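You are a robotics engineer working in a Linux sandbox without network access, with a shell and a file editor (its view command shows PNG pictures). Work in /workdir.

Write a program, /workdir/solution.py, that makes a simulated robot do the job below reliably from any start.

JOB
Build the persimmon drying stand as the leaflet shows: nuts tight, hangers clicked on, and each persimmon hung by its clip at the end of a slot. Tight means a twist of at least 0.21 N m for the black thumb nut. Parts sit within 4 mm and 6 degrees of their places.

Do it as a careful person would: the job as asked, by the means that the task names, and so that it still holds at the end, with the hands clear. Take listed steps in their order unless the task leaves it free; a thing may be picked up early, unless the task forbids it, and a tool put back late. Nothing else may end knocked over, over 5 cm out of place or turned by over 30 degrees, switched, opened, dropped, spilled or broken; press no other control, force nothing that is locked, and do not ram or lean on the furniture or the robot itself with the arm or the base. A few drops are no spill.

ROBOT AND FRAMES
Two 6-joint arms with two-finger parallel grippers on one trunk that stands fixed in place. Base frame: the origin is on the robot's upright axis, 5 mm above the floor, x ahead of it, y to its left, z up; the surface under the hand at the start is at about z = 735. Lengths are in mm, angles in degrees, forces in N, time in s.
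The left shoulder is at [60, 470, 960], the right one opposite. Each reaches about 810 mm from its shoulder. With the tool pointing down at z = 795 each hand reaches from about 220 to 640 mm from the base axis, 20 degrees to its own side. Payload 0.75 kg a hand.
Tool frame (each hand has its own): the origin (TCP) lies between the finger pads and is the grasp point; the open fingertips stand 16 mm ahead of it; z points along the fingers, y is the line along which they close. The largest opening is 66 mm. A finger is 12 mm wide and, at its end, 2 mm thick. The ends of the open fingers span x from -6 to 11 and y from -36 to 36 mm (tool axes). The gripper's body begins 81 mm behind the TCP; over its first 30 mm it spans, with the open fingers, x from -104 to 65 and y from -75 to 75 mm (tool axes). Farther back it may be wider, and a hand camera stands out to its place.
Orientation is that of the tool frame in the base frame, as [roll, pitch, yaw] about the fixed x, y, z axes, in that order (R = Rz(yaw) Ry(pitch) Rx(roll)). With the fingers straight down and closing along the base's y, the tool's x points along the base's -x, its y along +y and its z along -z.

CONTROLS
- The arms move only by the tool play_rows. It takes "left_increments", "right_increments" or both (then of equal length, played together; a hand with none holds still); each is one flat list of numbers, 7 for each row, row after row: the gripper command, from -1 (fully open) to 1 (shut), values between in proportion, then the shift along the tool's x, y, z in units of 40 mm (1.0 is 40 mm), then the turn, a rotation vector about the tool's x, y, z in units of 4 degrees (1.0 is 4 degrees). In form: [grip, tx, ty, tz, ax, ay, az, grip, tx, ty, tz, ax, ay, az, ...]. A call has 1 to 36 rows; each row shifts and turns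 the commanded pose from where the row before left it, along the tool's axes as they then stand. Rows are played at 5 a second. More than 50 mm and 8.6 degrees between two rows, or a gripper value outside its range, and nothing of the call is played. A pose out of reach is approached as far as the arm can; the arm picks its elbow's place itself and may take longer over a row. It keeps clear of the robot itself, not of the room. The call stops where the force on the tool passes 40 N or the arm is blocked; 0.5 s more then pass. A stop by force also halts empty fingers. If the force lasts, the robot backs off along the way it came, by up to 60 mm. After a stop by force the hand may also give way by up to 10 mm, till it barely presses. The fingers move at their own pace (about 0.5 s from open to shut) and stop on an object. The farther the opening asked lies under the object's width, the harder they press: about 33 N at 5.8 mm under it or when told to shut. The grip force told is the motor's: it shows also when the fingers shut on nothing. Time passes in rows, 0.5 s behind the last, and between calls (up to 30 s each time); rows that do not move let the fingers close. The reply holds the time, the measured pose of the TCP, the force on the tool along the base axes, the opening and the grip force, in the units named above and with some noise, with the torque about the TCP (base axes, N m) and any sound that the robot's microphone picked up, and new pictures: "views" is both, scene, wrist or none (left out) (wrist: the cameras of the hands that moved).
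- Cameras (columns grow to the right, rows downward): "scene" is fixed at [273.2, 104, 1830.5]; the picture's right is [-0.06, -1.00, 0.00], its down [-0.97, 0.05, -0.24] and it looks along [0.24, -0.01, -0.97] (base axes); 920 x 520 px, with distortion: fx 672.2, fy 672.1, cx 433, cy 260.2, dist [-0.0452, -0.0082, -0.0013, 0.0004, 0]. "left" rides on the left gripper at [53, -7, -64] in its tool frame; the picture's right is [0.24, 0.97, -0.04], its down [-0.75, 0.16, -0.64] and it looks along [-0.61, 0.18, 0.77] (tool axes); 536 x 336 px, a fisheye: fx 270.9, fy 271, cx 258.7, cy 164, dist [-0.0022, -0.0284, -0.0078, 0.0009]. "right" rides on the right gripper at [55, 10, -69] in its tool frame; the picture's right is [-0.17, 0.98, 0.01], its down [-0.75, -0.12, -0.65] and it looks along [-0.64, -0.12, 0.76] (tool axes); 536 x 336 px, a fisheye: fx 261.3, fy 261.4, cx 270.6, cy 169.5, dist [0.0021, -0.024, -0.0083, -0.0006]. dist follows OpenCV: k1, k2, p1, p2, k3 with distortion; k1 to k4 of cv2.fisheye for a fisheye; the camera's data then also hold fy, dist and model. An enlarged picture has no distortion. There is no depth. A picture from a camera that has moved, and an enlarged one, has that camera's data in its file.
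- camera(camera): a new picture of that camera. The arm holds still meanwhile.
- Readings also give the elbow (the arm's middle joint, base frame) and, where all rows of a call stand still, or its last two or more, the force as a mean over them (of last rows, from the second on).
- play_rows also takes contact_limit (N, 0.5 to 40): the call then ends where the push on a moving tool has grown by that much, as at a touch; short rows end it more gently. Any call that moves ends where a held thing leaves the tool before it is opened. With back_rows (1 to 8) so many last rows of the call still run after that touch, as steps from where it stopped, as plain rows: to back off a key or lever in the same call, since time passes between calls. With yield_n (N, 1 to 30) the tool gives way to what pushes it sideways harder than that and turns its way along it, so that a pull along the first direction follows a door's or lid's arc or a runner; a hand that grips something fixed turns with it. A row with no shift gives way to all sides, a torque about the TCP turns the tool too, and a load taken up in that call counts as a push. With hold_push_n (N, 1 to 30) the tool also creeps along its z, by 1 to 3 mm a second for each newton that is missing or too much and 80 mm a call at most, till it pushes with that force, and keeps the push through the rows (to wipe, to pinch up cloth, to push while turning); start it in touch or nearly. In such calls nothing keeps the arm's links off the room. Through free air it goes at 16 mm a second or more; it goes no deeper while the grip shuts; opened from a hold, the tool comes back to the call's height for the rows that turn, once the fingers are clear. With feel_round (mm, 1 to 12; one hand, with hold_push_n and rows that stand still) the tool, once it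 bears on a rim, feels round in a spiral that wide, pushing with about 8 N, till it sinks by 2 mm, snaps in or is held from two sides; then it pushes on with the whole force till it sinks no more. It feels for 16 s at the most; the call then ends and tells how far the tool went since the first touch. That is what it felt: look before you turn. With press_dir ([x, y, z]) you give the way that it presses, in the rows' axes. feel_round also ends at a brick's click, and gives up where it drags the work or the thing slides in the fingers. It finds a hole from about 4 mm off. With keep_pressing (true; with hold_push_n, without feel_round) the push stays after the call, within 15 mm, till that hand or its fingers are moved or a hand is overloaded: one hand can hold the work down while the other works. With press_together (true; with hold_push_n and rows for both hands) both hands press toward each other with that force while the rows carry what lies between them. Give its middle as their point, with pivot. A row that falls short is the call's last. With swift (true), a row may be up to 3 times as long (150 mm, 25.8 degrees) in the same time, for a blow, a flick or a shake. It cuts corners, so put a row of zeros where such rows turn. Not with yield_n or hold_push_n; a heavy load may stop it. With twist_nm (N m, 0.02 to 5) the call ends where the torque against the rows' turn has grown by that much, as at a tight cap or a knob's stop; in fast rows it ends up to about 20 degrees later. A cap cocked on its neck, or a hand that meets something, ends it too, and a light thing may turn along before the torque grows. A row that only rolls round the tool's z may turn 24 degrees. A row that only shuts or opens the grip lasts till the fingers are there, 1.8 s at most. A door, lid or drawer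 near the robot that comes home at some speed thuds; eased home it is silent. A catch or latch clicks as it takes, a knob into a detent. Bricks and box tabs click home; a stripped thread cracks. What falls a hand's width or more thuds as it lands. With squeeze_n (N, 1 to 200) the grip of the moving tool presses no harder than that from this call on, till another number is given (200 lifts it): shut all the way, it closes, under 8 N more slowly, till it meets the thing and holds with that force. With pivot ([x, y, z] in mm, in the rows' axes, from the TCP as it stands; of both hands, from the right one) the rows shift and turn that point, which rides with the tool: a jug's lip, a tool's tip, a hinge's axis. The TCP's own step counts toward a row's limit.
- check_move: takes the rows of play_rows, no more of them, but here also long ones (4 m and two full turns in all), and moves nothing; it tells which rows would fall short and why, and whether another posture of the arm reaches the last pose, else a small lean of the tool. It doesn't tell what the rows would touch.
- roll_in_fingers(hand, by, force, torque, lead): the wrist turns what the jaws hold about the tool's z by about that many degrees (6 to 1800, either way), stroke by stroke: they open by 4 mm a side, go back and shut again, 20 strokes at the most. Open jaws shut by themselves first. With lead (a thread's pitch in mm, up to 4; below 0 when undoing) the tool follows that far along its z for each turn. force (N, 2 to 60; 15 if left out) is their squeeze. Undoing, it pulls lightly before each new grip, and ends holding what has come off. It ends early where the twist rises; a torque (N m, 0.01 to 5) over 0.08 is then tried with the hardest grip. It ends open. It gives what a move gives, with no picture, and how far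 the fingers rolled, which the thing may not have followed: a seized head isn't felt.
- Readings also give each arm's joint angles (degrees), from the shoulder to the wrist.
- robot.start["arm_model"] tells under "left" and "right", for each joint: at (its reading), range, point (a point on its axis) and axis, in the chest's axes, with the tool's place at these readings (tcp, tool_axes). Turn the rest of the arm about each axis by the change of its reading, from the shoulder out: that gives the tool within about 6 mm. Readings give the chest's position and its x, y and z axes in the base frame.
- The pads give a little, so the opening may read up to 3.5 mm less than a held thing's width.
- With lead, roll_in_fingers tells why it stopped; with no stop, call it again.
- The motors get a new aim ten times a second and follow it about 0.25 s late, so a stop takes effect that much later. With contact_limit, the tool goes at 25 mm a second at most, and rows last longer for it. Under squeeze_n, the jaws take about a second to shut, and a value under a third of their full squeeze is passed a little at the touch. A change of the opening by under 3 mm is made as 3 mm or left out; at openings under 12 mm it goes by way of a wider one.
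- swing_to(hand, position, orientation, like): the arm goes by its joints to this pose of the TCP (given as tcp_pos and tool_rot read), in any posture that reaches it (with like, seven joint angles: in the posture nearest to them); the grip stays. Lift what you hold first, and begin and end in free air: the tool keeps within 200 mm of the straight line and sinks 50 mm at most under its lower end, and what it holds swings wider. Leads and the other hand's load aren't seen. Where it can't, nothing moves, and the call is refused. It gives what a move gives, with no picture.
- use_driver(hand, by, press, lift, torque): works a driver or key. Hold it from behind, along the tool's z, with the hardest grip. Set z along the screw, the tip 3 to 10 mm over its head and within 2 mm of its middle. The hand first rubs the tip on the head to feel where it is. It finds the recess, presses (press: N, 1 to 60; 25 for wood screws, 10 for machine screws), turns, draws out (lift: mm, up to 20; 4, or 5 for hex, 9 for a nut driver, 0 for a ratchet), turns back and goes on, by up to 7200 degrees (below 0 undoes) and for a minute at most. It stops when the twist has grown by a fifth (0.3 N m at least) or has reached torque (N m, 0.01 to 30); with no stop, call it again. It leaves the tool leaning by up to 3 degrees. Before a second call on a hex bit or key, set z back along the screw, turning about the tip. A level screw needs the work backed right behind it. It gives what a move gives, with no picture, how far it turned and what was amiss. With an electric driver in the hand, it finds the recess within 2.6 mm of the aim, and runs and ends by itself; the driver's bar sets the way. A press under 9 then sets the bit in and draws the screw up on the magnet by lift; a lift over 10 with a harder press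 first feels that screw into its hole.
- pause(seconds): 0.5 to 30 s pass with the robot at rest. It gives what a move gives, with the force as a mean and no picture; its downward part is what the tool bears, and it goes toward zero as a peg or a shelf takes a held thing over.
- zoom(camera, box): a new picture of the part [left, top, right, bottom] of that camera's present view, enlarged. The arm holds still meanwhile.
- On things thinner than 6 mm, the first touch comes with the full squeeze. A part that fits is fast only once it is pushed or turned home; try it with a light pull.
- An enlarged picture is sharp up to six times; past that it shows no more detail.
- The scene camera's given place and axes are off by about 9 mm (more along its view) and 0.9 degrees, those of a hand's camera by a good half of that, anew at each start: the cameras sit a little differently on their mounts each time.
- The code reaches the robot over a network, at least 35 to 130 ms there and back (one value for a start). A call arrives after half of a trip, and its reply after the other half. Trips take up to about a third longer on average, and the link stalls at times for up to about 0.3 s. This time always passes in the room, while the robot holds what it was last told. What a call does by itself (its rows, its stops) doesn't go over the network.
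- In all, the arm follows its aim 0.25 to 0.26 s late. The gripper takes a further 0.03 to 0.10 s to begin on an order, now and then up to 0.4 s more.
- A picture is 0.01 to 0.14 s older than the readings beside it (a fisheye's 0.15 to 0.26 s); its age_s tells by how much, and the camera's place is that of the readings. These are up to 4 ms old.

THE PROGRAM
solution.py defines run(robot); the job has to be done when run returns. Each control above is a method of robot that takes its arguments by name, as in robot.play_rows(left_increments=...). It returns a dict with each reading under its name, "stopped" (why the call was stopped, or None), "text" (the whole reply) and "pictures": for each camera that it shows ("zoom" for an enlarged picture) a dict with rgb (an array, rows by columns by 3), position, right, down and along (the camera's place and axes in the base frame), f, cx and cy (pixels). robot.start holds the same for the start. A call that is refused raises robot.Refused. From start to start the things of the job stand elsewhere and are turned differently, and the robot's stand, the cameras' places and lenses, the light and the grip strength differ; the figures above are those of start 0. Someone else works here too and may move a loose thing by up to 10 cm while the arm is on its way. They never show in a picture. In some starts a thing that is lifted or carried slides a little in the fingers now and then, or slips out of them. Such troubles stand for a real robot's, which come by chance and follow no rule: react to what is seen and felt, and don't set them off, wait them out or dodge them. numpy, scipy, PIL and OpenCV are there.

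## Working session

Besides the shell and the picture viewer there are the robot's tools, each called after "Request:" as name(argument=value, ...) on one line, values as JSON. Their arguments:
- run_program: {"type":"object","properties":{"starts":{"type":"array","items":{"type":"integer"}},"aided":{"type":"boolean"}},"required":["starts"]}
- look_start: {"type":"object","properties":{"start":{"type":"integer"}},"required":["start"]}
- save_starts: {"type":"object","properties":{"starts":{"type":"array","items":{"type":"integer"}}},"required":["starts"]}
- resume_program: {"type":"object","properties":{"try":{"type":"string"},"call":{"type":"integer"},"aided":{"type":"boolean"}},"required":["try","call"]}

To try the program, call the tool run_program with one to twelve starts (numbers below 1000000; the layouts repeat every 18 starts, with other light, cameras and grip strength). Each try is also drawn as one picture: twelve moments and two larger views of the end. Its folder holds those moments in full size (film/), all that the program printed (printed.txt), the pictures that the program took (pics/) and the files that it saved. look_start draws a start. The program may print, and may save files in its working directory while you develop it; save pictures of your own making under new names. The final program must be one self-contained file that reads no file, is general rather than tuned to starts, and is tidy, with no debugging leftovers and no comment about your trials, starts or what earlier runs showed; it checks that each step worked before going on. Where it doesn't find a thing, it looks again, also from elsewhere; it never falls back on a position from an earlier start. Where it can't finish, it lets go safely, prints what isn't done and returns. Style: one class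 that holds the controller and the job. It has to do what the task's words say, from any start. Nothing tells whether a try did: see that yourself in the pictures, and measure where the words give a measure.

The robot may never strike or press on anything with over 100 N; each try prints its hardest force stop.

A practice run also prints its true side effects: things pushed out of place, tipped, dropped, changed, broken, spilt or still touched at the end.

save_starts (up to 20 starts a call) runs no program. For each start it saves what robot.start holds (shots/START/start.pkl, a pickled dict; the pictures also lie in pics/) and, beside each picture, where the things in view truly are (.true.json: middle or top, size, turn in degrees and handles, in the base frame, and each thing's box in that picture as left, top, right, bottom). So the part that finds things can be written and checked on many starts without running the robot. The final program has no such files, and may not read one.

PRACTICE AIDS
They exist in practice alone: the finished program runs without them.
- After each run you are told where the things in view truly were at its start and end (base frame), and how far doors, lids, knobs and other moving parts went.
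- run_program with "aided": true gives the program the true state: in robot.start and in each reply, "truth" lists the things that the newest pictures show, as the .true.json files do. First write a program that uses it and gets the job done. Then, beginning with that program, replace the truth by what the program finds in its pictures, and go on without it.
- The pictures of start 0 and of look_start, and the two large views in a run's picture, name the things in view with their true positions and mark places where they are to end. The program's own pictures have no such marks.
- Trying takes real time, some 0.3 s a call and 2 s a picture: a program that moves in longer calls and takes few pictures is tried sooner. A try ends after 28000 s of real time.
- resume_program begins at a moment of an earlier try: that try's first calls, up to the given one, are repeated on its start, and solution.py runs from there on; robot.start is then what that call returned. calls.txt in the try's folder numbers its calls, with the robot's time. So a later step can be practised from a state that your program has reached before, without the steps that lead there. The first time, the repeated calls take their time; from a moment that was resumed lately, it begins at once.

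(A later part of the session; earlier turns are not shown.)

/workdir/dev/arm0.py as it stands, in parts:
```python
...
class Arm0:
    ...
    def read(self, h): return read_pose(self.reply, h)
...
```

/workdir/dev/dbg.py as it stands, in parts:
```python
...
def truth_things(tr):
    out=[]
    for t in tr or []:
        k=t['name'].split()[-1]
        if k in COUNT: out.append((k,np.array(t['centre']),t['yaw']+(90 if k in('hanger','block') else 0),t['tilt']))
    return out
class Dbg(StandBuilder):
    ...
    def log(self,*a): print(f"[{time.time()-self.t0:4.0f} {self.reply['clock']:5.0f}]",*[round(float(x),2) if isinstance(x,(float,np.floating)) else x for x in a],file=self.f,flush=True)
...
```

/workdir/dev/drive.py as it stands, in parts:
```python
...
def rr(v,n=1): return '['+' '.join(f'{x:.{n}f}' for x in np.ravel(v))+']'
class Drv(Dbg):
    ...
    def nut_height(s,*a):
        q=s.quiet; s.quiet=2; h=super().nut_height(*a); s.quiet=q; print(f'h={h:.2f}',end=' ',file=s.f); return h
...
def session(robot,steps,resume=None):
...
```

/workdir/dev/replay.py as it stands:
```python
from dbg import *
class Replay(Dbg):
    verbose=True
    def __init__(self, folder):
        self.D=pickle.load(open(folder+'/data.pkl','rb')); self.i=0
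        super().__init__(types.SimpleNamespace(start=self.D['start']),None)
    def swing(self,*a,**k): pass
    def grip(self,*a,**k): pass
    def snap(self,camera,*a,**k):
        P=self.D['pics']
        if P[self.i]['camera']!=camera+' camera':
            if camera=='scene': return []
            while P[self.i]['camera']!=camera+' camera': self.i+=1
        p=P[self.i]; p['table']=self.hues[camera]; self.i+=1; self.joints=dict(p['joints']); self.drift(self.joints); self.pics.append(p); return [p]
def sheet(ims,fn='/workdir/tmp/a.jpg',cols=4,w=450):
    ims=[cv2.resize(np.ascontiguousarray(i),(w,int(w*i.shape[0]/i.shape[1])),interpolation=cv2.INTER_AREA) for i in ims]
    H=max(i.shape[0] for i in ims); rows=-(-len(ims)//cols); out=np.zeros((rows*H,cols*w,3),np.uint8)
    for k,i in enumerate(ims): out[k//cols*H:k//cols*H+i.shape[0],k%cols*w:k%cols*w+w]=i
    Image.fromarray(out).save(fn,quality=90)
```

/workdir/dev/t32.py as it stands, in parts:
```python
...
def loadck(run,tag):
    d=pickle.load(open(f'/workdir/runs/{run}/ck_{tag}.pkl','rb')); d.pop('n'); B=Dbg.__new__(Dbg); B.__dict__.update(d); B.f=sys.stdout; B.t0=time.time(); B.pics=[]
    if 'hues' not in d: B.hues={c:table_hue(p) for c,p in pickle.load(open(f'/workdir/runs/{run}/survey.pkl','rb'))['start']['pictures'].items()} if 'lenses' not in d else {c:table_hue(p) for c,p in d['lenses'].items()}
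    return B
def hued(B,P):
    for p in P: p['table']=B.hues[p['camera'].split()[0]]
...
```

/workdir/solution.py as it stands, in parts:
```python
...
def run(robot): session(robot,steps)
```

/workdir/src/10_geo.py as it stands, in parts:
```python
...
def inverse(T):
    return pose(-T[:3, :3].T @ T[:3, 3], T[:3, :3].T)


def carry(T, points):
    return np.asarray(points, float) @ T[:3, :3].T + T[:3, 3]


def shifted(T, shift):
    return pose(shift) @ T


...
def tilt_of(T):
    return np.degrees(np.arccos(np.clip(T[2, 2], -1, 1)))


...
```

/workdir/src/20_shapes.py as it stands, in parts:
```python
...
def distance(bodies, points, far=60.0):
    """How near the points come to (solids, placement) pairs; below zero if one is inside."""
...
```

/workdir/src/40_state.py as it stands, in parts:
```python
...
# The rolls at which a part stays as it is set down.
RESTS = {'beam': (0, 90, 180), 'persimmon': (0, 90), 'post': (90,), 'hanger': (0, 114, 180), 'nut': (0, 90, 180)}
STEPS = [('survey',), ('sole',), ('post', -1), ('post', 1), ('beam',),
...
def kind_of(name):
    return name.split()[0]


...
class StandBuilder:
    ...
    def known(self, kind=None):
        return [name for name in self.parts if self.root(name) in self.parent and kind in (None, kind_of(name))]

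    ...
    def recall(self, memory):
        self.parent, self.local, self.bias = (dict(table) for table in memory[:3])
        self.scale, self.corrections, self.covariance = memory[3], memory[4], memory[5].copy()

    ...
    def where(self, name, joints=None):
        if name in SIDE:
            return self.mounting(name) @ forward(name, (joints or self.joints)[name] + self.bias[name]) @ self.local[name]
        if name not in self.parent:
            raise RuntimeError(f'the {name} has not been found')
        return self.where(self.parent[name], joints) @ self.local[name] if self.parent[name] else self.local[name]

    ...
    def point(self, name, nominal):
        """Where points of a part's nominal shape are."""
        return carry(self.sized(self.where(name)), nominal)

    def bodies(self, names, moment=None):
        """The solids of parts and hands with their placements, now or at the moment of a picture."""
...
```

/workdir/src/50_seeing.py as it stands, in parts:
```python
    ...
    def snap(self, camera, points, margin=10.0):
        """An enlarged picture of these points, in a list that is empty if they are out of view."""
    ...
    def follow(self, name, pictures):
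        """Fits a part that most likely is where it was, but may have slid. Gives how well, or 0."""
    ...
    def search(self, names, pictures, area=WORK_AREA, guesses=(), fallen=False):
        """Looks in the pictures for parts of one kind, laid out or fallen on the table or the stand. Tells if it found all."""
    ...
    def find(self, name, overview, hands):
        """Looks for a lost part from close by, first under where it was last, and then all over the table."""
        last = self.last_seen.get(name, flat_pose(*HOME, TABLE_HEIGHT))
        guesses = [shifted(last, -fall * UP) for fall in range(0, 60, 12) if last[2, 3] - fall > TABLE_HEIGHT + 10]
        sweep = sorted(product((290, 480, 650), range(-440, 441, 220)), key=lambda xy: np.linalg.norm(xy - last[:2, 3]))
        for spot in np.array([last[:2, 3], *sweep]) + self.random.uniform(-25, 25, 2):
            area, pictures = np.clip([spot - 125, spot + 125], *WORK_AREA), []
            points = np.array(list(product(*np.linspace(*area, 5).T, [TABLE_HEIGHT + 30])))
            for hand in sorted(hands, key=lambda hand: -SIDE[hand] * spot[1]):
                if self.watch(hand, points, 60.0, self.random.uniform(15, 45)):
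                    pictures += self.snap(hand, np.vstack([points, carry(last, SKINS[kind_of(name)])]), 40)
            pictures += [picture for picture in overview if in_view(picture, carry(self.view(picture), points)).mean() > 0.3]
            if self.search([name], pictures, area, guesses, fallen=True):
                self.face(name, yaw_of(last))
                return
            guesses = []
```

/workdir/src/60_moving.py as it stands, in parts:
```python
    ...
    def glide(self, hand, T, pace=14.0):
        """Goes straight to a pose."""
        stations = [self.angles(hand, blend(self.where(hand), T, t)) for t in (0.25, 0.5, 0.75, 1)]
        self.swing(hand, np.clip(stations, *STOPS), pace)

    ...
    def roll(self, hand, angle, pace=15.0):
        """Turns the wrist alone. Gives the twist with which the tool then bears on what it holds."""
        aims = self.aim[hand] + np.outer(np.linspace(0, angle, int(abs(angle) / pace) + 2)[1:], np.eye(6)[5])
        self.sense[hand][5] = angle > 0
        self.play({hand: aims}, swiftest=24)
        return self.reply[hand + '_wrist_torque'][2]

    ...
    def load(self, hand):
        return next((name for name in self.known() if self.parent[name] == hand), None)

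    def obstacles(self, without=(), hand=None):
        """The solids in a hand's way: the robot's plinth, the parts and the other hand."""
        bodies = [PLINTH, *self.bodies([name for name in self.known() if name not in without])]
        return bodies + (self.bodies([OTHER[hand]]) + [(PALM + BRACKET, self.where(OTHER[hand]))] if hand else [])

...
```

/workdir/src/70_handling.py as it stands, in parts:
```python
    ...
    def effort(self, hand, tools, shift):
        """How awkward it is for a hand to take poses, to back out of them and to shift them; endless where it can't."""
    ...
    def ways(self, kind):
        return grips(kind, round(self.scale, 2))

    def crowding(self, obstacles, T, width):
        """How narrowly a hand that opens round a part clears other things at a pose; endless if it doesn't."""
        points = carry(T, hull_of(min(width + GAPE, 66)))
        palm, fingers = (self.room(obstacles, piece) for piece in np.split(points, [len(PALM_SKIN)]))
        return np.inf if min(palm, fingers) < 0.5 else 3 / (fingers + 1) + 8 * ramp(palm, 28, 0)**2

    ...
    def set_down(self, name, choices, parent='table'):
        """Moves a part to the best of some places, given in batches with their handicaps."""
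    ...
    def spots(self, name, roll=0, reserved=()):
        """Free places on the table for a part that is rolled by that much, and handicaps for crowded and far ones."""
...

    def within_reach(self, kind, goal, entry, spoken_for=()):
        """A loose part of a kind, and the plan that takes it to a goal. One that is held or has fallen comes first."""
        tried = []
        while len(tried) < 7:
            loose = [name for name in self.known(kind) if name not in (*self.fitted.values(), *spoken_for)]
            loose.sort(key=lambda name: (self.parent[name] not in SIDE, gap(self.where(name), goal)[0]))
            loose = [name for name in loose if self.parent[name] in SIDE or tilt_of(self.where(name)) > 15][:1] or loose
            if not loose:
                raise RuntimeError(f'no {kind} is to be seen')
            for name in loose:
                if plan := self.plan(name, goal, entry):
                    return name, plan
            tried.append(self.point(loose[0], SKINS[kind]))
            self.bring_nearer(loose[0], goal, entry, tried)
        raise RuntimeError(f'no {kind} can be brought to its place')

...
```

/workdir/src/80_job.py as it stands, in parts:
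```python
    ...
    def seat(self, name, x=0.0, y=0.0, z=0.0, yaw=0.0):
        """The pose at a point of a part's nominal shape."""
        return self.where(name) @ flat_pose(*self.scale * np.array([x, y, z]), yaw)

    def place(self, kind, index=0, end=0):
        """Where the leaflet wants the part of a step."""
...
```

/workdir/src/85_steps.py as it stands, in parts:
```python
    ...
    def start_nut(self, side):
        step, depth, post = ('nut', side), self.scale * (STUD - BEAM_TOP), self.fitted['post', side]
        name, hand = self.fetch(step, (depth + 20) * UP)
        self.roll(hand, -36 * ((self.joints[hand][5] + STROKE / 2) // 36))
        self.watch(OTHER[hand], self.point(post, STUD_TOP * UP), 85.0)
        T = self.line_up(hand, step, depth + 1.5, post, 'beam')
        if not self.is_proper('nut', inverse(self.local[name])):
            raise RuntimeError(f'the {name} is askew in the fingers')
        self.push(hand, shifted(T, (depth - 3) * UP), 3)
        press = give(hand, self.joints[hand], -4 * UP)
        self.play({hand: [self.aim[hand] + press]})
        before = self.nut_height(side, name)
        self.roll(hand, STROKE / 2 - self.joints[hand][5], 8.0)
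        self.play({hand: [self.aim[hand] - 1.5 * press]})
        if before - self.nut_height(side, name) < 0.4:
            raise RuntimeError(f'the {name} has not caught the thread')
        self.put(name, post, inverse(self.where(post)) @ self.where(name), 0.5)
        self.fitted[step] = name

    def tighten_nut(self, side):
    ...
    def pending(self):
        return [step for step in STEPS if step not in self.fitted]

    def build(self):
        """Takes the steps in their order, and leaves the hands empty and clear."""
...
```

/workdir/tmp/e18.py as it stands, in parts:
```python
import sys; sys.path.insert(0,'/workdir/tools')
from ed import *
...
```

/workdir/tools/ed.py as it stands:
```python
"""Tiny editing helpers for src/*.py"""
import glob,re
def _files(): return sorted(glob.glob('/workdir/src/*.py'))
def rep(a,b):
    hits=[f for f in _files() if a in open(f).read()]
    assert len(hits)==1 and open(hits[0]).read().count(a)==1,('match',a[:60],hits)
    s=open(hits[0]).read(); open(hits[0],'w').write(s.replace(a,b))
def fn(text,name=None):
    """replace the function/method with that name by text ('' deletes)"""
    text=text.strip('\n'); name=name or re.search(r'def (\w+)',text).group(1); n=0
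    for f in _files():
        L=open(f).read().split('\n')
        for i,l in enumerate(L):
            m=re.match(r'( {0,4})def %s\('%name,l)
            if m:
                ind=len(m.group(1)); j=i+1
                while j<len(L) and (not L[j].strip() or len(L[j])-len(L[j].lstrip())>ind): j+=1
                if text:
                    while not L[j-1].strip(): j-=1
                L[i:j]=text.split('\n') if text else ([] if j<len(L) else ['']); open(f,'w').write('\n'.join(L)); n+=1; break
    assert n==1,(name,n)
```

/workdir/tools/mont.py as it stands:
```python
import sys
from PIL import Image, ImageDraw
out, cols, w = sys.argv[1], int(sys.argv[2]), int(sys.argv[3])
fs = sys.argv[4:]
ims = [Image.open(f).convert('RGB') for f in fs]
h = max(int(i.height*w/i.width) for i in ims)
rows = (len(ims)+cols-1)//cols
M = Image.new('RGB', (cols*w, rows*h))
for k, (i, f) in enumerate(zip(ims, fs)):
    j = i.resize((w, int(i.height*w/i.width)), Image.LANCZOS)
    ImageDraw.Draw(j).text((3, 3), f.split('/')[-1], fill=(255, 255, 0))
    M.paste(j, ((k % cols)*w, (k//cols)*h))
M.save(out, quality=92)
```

```bash
cd /workdir; python3 - <<'E'
import glob,re
for f in sorted(glob.glob('runs/0[34]*/log.txt')):
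    L=open(f).read().split('\n'); o=[]
    for i,l in enumerate(L):
        m=re.match(r'h=([\d.-]+) h=([\d.-]+) \[.*(CK nut|TROUBLE start_nut)',l)
        if m:
            p=re.search(r'push (\d+) (\S+) (.*)',L[i-1]); nx=[x for x in L[i+1:i+6] if 'h=' in x]; h3=re.search(r'h=(\S+)',nx[0]).group(1) if nx else ''
            o.append(f"{p.group(2)} {p.group(3)} {m.group(1)}>{m.group(2)}>{h3}" if p else l[:20])
    if o: print(f[5:-8].replace('_start',':'),' | '.join(o))
E
```

```text
034:2 2.08 [-0.5 -1.2 -2.1] 7.61>6.37>6.62 | 1.88 [-0.4 0.2 -1.9] 7.66>6.39>6.58
034:5 1.0 [-0.4 -0.4 -1.0] 7.19>6.08>6.03 | 0.61 [0.2 -0.2 -0.6] 7.17>6.16>6.21
034:6 1.6 [-0.4 -0.4 -1.7] 7.42>6.52>6.46 | 2.39 [-0.4 0.7 -2.4] 7.45>6.32>6.55
038:1 2.56 [-0.1 0.2 -2.6] 8.79>7.74>7.83 | 2.72 [-1.2 0.9 -2.7] 8.79>7.65>7.83
038:11 1.34 [0.0 -0.5 -1.3] 8.24>7.13>7.18 | 1.64 [-0.4 0.2 -1.7] 8.33>7.17>7.19
038:13 2.69 [-0.8 0.1 -2.7] 8.93>7.96>7.89 | 2.63 [-0.6 0.5 -2.8] 8.63>7.74>7.79
038:14 0.41 [-0.7 0.2 -0.4] 6.64>5.46>5.56 | -0.17 [-0.0 0.4 0.2] 6.58>5.40>5.43
038:15 1.01 [0.2 0.7 -1.0] 6.02>5.09>5.30 | 0.87 [-0.2 -0.5 -0.9] 5.87>4.90>4.99
038:17 1.58 [-1.9 -0.9 -1.6] 8.12>7.14>7.08 | 1.05 [0.7 -1.8 -1.0] 8.18>6.90>7.05
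038:3 2.42 [-0.5 0.0 -2.4] 7.17>6.04>6.08 | 1.26 [-0.4 0.2 -1.3] 7.24>6.14>6.18
043:108 3.27 [-1.5 -0.5 -3.3] 9.29>7.92>8.07 | 1.81 [-1.7 1.2 -1.8] 9.04>7.90>7.87
043:115 1.44 [-1.1 -0.6 -1.5] 7.90>6.91>6.97 | 2.3 [-0.9 0.8 -2.3] 8.08>6.95>7.00
043:118 2.56 [-1.4 -0.9 -2.6] 8.83>7.95>7.91 | 3.03 [-0.6 0.7 -3.0] 9.08>8.06>8.10
043:124 1.03 [-0.3 -0.3 -1.0] 7.65>6.65>6.63 | 1.43 [-0.5 0.5 -1.4] 7.53>6.29>6.25
045:38 2.15 [0.2 -0.1 -2.2] 7.66>6.55>6.64 | 1.85 [-0.2 0.8 -1.9] 7.69>6.49>6.56
045:42 1.71 [-2.7 0.2 -1.7] 7.35>7.31>
045:45 2.17 [-1.2 -0.1 -2.2] 8.52>7.31>7.42 | 1.48 [-0.8 1.7 -1.4] 8.71>7.31>7.37
```

```bash
cd /workdir; python3 - <<'E'
import glob,json,re
P=sorted(glob.glob('runs/045_start42/pics/*_zoom.png'),key=lambda f:int(re.search(r'(\d+)_zoom',f).group(1)))
print(P[152:160]); print(glob.glob(P[155][:-4]+'*'))
import subprocess; subprocess.run(['python3','tools/mont.py','tmp/a.jpg','4','380',P[153],P[155],P[157],P[158]])
E
cd dev; python3 - <<'E'
from t32 import *
import glob
for f in sorted(glob.glob('/workdir/runs/045_start42/ck_trouble*.pkl'))[:6]:
    B=loadck('045_start42',f.split('ck_')[-1][:-4])
    print(B.reply['clock'],[(k,*c.astype(int).tolist(),y,t) for k,c,y,t in truth_things(B.truth) if k in('nut','post','beam') and c[2]>800])
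E
```

```text
['runs/045_start42/pics/532_zoom.png', 'runs/045_start42/pics/533_zoom.png', 'runs/045_start42/pics/543_zoom.png', 'runs/045_start42/pics/544_zoom.png', 'runs/045_start42/pics/548_zoom.png', 'runs/045_start42/pics/549_zoom.png', 'runs/045_start42/pics/556_zoom.png', 'runs/045_start42/pics/557_zoom.png']
['runs/045_start42/pics/544_zoom.png', 'runs/045_start42/pics/544_zoom.json']
363.9 [('post', 501, -208, 857, 103.0, 0), ('post', 559, -193, 819, 104.0, 0)]
490.4 [('post', 342, -129, 819, 0.0, 0), ('post', 559, -192, 857, 104.0, 0)]
699.6 [('beam', 343, -2, 874, -91.0, 0), ('post', 342, -129, 819, 0.0, 0), ('post', 344, 125, 819, 0.0, 0)]
768.5 [('beam', 343, -2, 874, -91.0, 0), ('post', 342, -129, 819, 0.0, 0), ('post', 344, 125, 819, 0.0, 0)]
909.0 [('beam', 344, -3, 874, -90.0, 0), ('post', 343, -130, 819, -1.0, 1), ('post', 344, 125, 819, 0.0, 0), ('nut', 344, -130, 898, 134.0, 1)]
944.7 [('beam', 338, -4, 894, -92.0, 1), ('post', 336, -127, 839, -141.0, 5), ('post', 342, 119, 838, 4.0, 3), ('nut', 333, -133, 918, 95.0, 5)]
```

View /workdir/tmp/a.jpg

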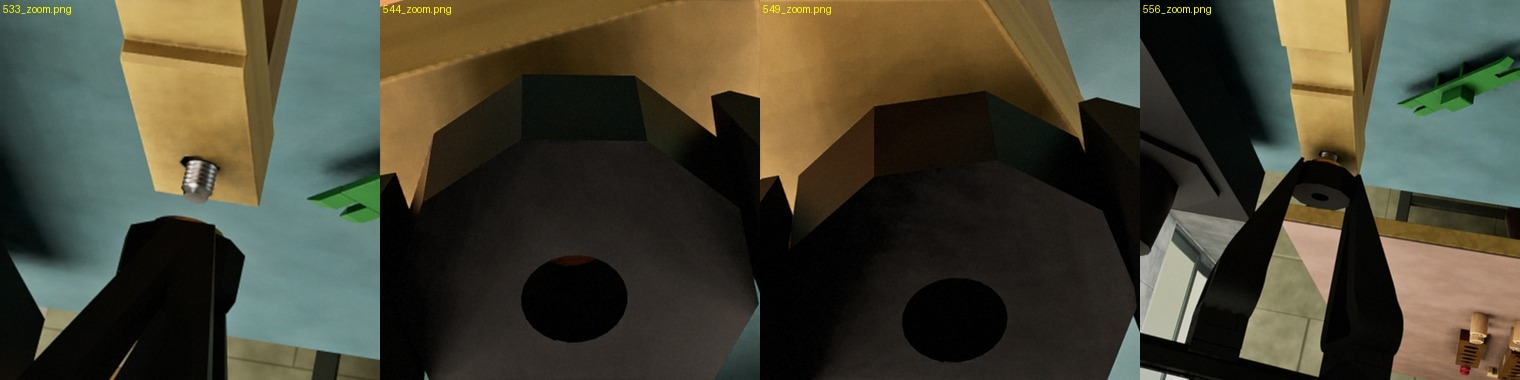

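```bash
cd /workdir/dev; ls ../runs/045_start42/lk_15*; python3 lk.py 045_start42:154 045_start42:156
```

```text
../runs/045_start42/lk_150.pkl
../runs/045_start42/lk_151.pkl
../runs/045_start42/lk_152.pkl
../runs/045_start42/lk_154.pkl
../runs/045_start42/lk_156.pkl
045_start42 154 nut 1 0.85 1.6 [-0.   0.  -0.1]
045_start42 156 nut 1 0.83 13.9 [-0.4 -0.1 -1.6]
```

View /workdir/tmp/a.jpg

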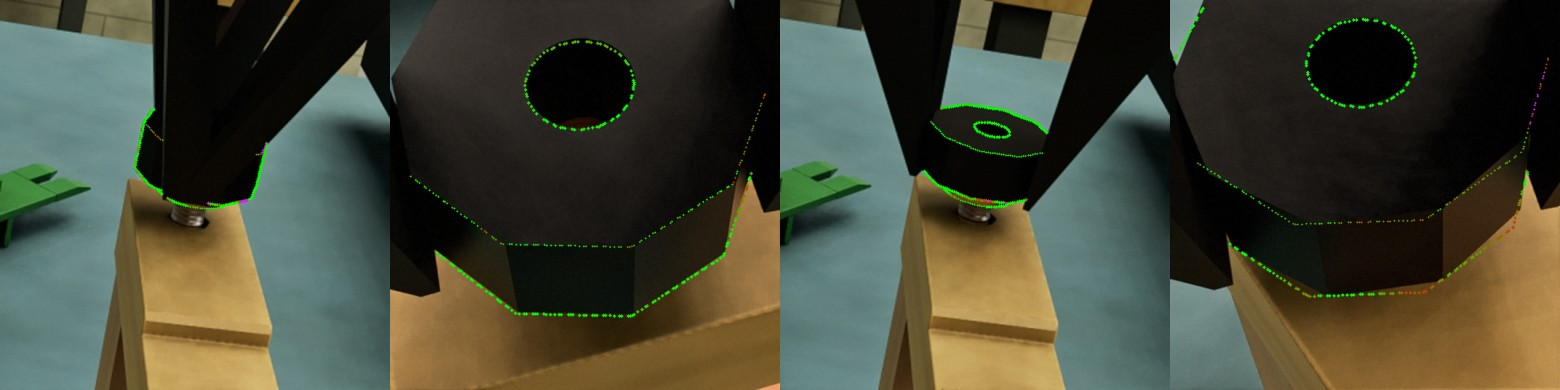

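```bash
cd /workdir/dev; cat > t72.py <<'E'
from t32 import *
run='045_start42'
for i in (154,156):
    C=loadck(run,'beam'); mem,n,P=pickle.load(open(f'/workdir/runs/{run}/lk_{i:03d}.pkl','rb')); C.recall(mem); hued(C,P); C.joints=P[0]['joints']
    h=lambda:rr(np.r_[(inverse(C.seat('beam', z=BEAM_TOP)) @ C.where(n[0]))[:3, 3],C.where(n[0])[2,3],C.point('beam',(-SPAN,0,BEAM_TOP))[2],C.where('right')[2,3]],2)
    print(i,h())
    for x in n: C.follow(x,P); print(h())
E
python3 t72.py
```

```text
154 [-126.95 -3.68 7.41 892.57 885.15 912.80]
nut 1@154l,155r:0.85 nut 1@154l,155r:0.00 [-126.96 -3.70 7.50 892.67 885.17 912.77]
post 1@154l,155r:0.84 post 1@154l,155r:0.00 [-126.66 -1.67 7.50 892.69 885.19 912.82]
beam@154l,155r:0.73 beam@154l,155r:0.80 [-126.56 -1.08 7.43 892.68 885.24 912.81]
156 [-127.34 -0.24 5.98 891.18 885.20 911.42]
nut 1@156l,157r:0.83 nut 1@156l,157r:0.00 [-126.74 0.45 7.35 892.56 885.20 911.22]
post 1@156l,157r:0.91 [-126.68 -1.37 7.36 892.58 885.21 911.26]
beam@156l,157r:0.78 beam@156l,157r:0.00 [-128.01 -1.08 7.36 892.59 885.22 911.26]
```

```bash
cd /workdir; grep "CK trouble" runs/045_start42/log.txt | sed -n 5p; cat > solution.py <<'E'
import sys; sys.path.insert(0,'/workdir/dev')
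from drive import *
def show(B,tag):
    B.snap('left',B.point('nut 1',(0,0,0)),60); B.snap('scene',B.point('nut 1',(0,0,0)),60)
    B.log(tag,rr(B.joints['right']),rr(B.where('nut 1')[:3,3]),B.reply['right_force'],[(k,*c.astype(int).tolist(),y,t) for k,c,y,t in truth_things(B.truth) if k in('nut','post','beam') and c[2]>800 and c[1]<50])
def steps(B):
    h='right'; show(B,'start')
    B.roll(h,-166-B.joints[h][5],8.0); show(B,'back')
    for i in range(3): B.glide(h,shifted(B.where(h),4*UP),8.0); show(B,'up')
def run(robot): session(robot,steps,('045_start42','trouble549'))
E
```

```text
[1062   909] CK trouble503 503
```

```bash
cd /workdir; sed -i 's/trouble549/trouble503/' solution.py
```

```text
(no output)
```

Request:
resume_program(try="045_start42", call=503, aided=true)

```text
start 42: the program ran to its end; ended at 926 s after 15 calls; force stops 1, the hardest at 42 N; side effects: ps nut is still touched; picture: runs/049_start42/film.png
truly, at the start (base frame, mm): drying stand sole middle [543.0, 73.0, 752.0], turned -88.0 degrees; notched beam middle [385.0, -13.0, 750.0], turned -105.0 degrees; stand post middle [501.0, -206.0, 819.0], turned 103.0 degrees; stand post middle [560.0, -193.0, 819.0], turned 103.0 degrees; peeled persimmon middle [430.0, 286.0, 776.0], turned -71.0 degrees; peeled persimmon middle [533.0, 310.0, 776.0], turned -71.0 degrees; peeled persimmon middle [669.0, 319.0, 776.0], turned -104.0 degrees; peeled persimmon middle [417.0, 407.0, 776.0], turned -87.0 degrees; peeled persimmon middle [516.0, 403.0, 776.0], turned -109.0 degrees; peeled persimmon middle [692.0, 405.0, 776.0], turned -102.0 degrees; black thumb nut middle [323.0, -54.0, 748.0], turned -76.0 degrees; black thumb nut middle [468.0,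 -298.0, 748.0], turned -76.0 degrees; green fruit hanger middle [381.0, -237.0, 756.0], turned -21.0 degrees; green fruit hanger middle [677.0, -331.0, 756.0], turned 2.0 degrees; green fruit hanger middle [535.0, -328.0, 756.0], turned 4.0 degrees; post block middle [530.0, -199.0, 752.0], turned -77.0 degrees
truly, at the end (base frame, mm): drying stand sole middle [343.0, -2.0, 752.0], turned -90.0 degrees; notched beam middle [343.0, -2.0, 874.0], turned -91.0 degrees; stand post middle [342.0, -129.0, 819.0], turned 0.0 degrees; stand post middle [344.0, 125.0, 819.0], turned 0.0 degrees; peeled persimmon middle [430.0, 286.0, 776.0], turned -71.0 degrees; peeled persimmon middle [533.0, 310.0, 776.0], turned -71.0 degrees; peeled persimmon middle [669.0, 319.0, 776.0], turned -104.0 degrees; peeled persimmon middle [417.0, 407.0, 776.0], turned -87.0 degrees; peeled persimmon middle [516.0, 403.0, 776.0], turned -109.0 degrees; peeled persimmon middle [692.0, 405.0, 776.0], turned -102.0 degrees; black thumb nut middle [461.0, 48.0, 748.0], turned 93.0 degrees; black thumb nut middle [345.0, -135.0, 912.0], turned 102.0 degrees; green fruit hanger middle [390.0, -376.0, 756.0], turned -41.0 degrees; green fruit hanger middle [677.0, -331.0, 756.0], turned 2.0 degrees; green fruit hanger middle [535.0, -328.0, 756.0], turned 4.0 degrees; post block middle [531.0, -200.0, 752.0], turned -76.0 degrees
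```

```bash
cd /workdir; cat runs/046*/log.txt | cut -c1-260
```

```text
cat: 'runs/046*/log.txt': No such file or directory
```

```bash
cd /workdir; cat runs/049*/log.txt | cut -c1-260; ls runs | tail -8
```

```text
[   2   909] start [51.8 21.4 90.3 -4.0 67.7 162.0] [344.5 -129.3 892.6] [-4.5, -5.3, 0.0] [('beam', 344, -3, 874, -90.0, 0), ('post', 343, -130, 819, -1.0, 1), ('nut', 344, -130, 898, 134.0, 1)]
[  14   919] back [51.9 21.3 90.4 -4.1 67.6 -165.4] [344.0 -128.7 893.2] [-2.0, -1.4, 3.1] [('beam', 343, -3, 874, -90.0, 0), ('post', 343, -129, 819, 0.0, 0), ('nut', 343, -129, 899, 102.0, 0)]
[  18   921] up [51.8 20.8 90.2 -4.4 68.2 -165.3] [344.9 -130.6 897.7] [1.3, 1.9, -4.9] [('beam', 343, -2, 874, -91.0, 0), ('post', 342, -129, 819, 0.0, 0), ('nut', 344, -132, 904, 102.0, 0)]
[  20   924] up [51.5 20.4 89.9 -4.4 69.0 -165.4] [345.8 -132.6 902.4] [-0.8, 0.7, -4.9] [('beam', 343, -2, 874, -91.0, 0), ('post', 342, -129, 819, 0.0, 0), ('nut', 345, -134, 908, 102.0, 0)]
[  23   926] up [51.3 20.0 89.8 -4.3 69.6 -165.6] [346.2 -134.3 906.5] [-0.1, 0.5, -4.2] [('beam', 343, -2, 874, -91.0, 0), ('post', 342, -129, 819, 0.0, 0), ('nut', 345, -135, 912, 102.0, 0)]
[  23   926] CPU 1 MB 111
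[  23   926] CK end 518
044_start124
045_start38
045_start40
045_start41
045_start42
045_start44
045_start45
049_start42
```

```bash
cd /workdir; cat > tmp/e19.py <<'E'
import sys; sys.path.insert(0,'/workdir/tools')
from ed import *
rep('''        if before - self.nut_height(side, name) < 0.4:
            raise RuntimeError(f'the {name} has not caught the thread')
        self.put(name, post, inverse(self.where(post)) @ self.where(name), 0.5)
        self.fitted[step] = name
''','''        with suppress(RuntimeError):
            if before - self.nut_height(side, name) > 0.4:
                self.put(name, post, inverse(self.where(post)) @ self.where(name), 0.5)
                self.fitted[step] = name
                return
        self.roll(hand, -STROKE - 4, 8.0)
        raise RuntimeError(f'the {name} was not seen to catch the thread, and has been turned back')
''')
rep('''if last[2, 3] - fall > TABLE_HEIGHT + 10]
''','''if last[2, 3] - fall > TABLE_HEIGHT + 10]
        guesses += [self.place(*step) for step in self.pending()[:1] if step[0] == kind_of(name) != 'sole']
''')
E
python3 tmp/e19.py; cd dev; cat > t73.py <<'E'
from t32 import *
run,name=sys.argv[1],sys.argv[2]
f=sorted(glob.glob(f'/workdir/runs/{run}/ck_trouble*.pkl'),key=os.path.getmtime)[-3]
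B=loadck(run,f.split('ck_')[-1][:-4]); B.put(name,'table',inverse(B.where('table'))@B.last_seen[name]); kind=kind_of(name)
T=B.where(name); print(rr(T[:3,3]),'up',rr(T[:3,2],2),'x',rr(T[:3,0],2))
for n in B.known(): 
    d=distance(B.bodies([n]),B.point(name,SKINS[kind]),80)
    if d<80 and n!=name: print(n,round(d),end=', ')
tools,w,c=B.ways(kind); ob=B.obstacles([name])
for h in SIDE:
    e=B.effort(h,T@tools,LIFT); J=np.flatnonzero(np.isfinite(e)); K=[j for j in J if np.isfinite(B.crowding(ob,T@tools[j],w[j]))]
    print('\n',h,len(J),len(K),[(rr(carry(tools[j],PAD),0),round(float(w[j])),round(180-tilt_of(tools[j]))) for j in K][:12])
E
python3 t73.py 045_start45 'hanger 1'; python3 t73.py 045_start44 'nut 1'
```

```text
[498.9 119.0 753.7] up [-0.99 0.12 -0.00] x [-0.12 -0.99 0.01]
sole 27, persimmon 2 59, 
 left 77 20 [('[0 0 28]', 28, 70), ('[0 0 28]', 28, 75), ('[0 0 7]', 39, 95), ('[0 0 7]', 39, 100), ('[0 0 7]', 39, 100), ('[0 -5 30]', 28, 70), ('[0 -5 30]', 28, 75), ('[0 -5 30]', 28, 80), ('[0 0 30]', 28, 70), ('[0 0 30]', 28, 75), ('[0 0 30]', 28, 80), ('[0 0 30]', 28, 85)]

 right 0 0 []
[619.1 -252.0 752.8] up [-0.58 0.81 -0.11] x [0.81 0.59 0.06]
block 2, hanger 2 0, hanger 3 22, 
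 left 0 0 []

 right 63 0 []
```

```bash
cd /workdir; cat > tmp/e20.py <<'E'
import sys; sys.path.insert(0,'/workdir/tools')
from ed import *
rep("'post': (90,), 'hanger': (0, 114, 180)","'post': (90,), 'hanger': (0, 90, 114, 180)")
rep('''    def within_reach(self''','''    def make_room(self, name):
        """Sets aside a small part that lies so near to this one that it may keep the fingers off."""
        points = self.point(name, SKINS[kind_of(name)])
        for other in (*self.known('hanger'), *self.known('persimmon'), *self.known('nut')):
            if other != name and self.parent[other] == 'table' and distance(self.bodies([other]), points) < 15:
                self.set_down(other, [self.spots(other)])
                return

    def within_reach(self''')
rep('''            tried.append(self.point(loose[0], SKINS[kind]))
''','''            if self.setbacks > 1 and self.setbacks % 2 == 0 and self.parent[loose[0]] not in SIDE:
                self.make_room(loose[0])
            tried.append(self.point(loose[0], SKINS[kind]))
''')
rep("if self.setbacks > 1 and self.setbacks % 2 == 0 and","if self.setbacks % 3 == 2 and")
E
python3 tmp/e20.py; cat > dev/wrap_plain.py <<'E'
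import sys; sys.path.insert(0,'/workdir/dev')
from drive import *
def steps(B): B.max_troubles=12; B.build()
def run(robot): session(robot,steps)
E
cp dev/wrap_plain.py solution.py; cd dev; python3 -c "import drive"
```

```text
(no output)
```

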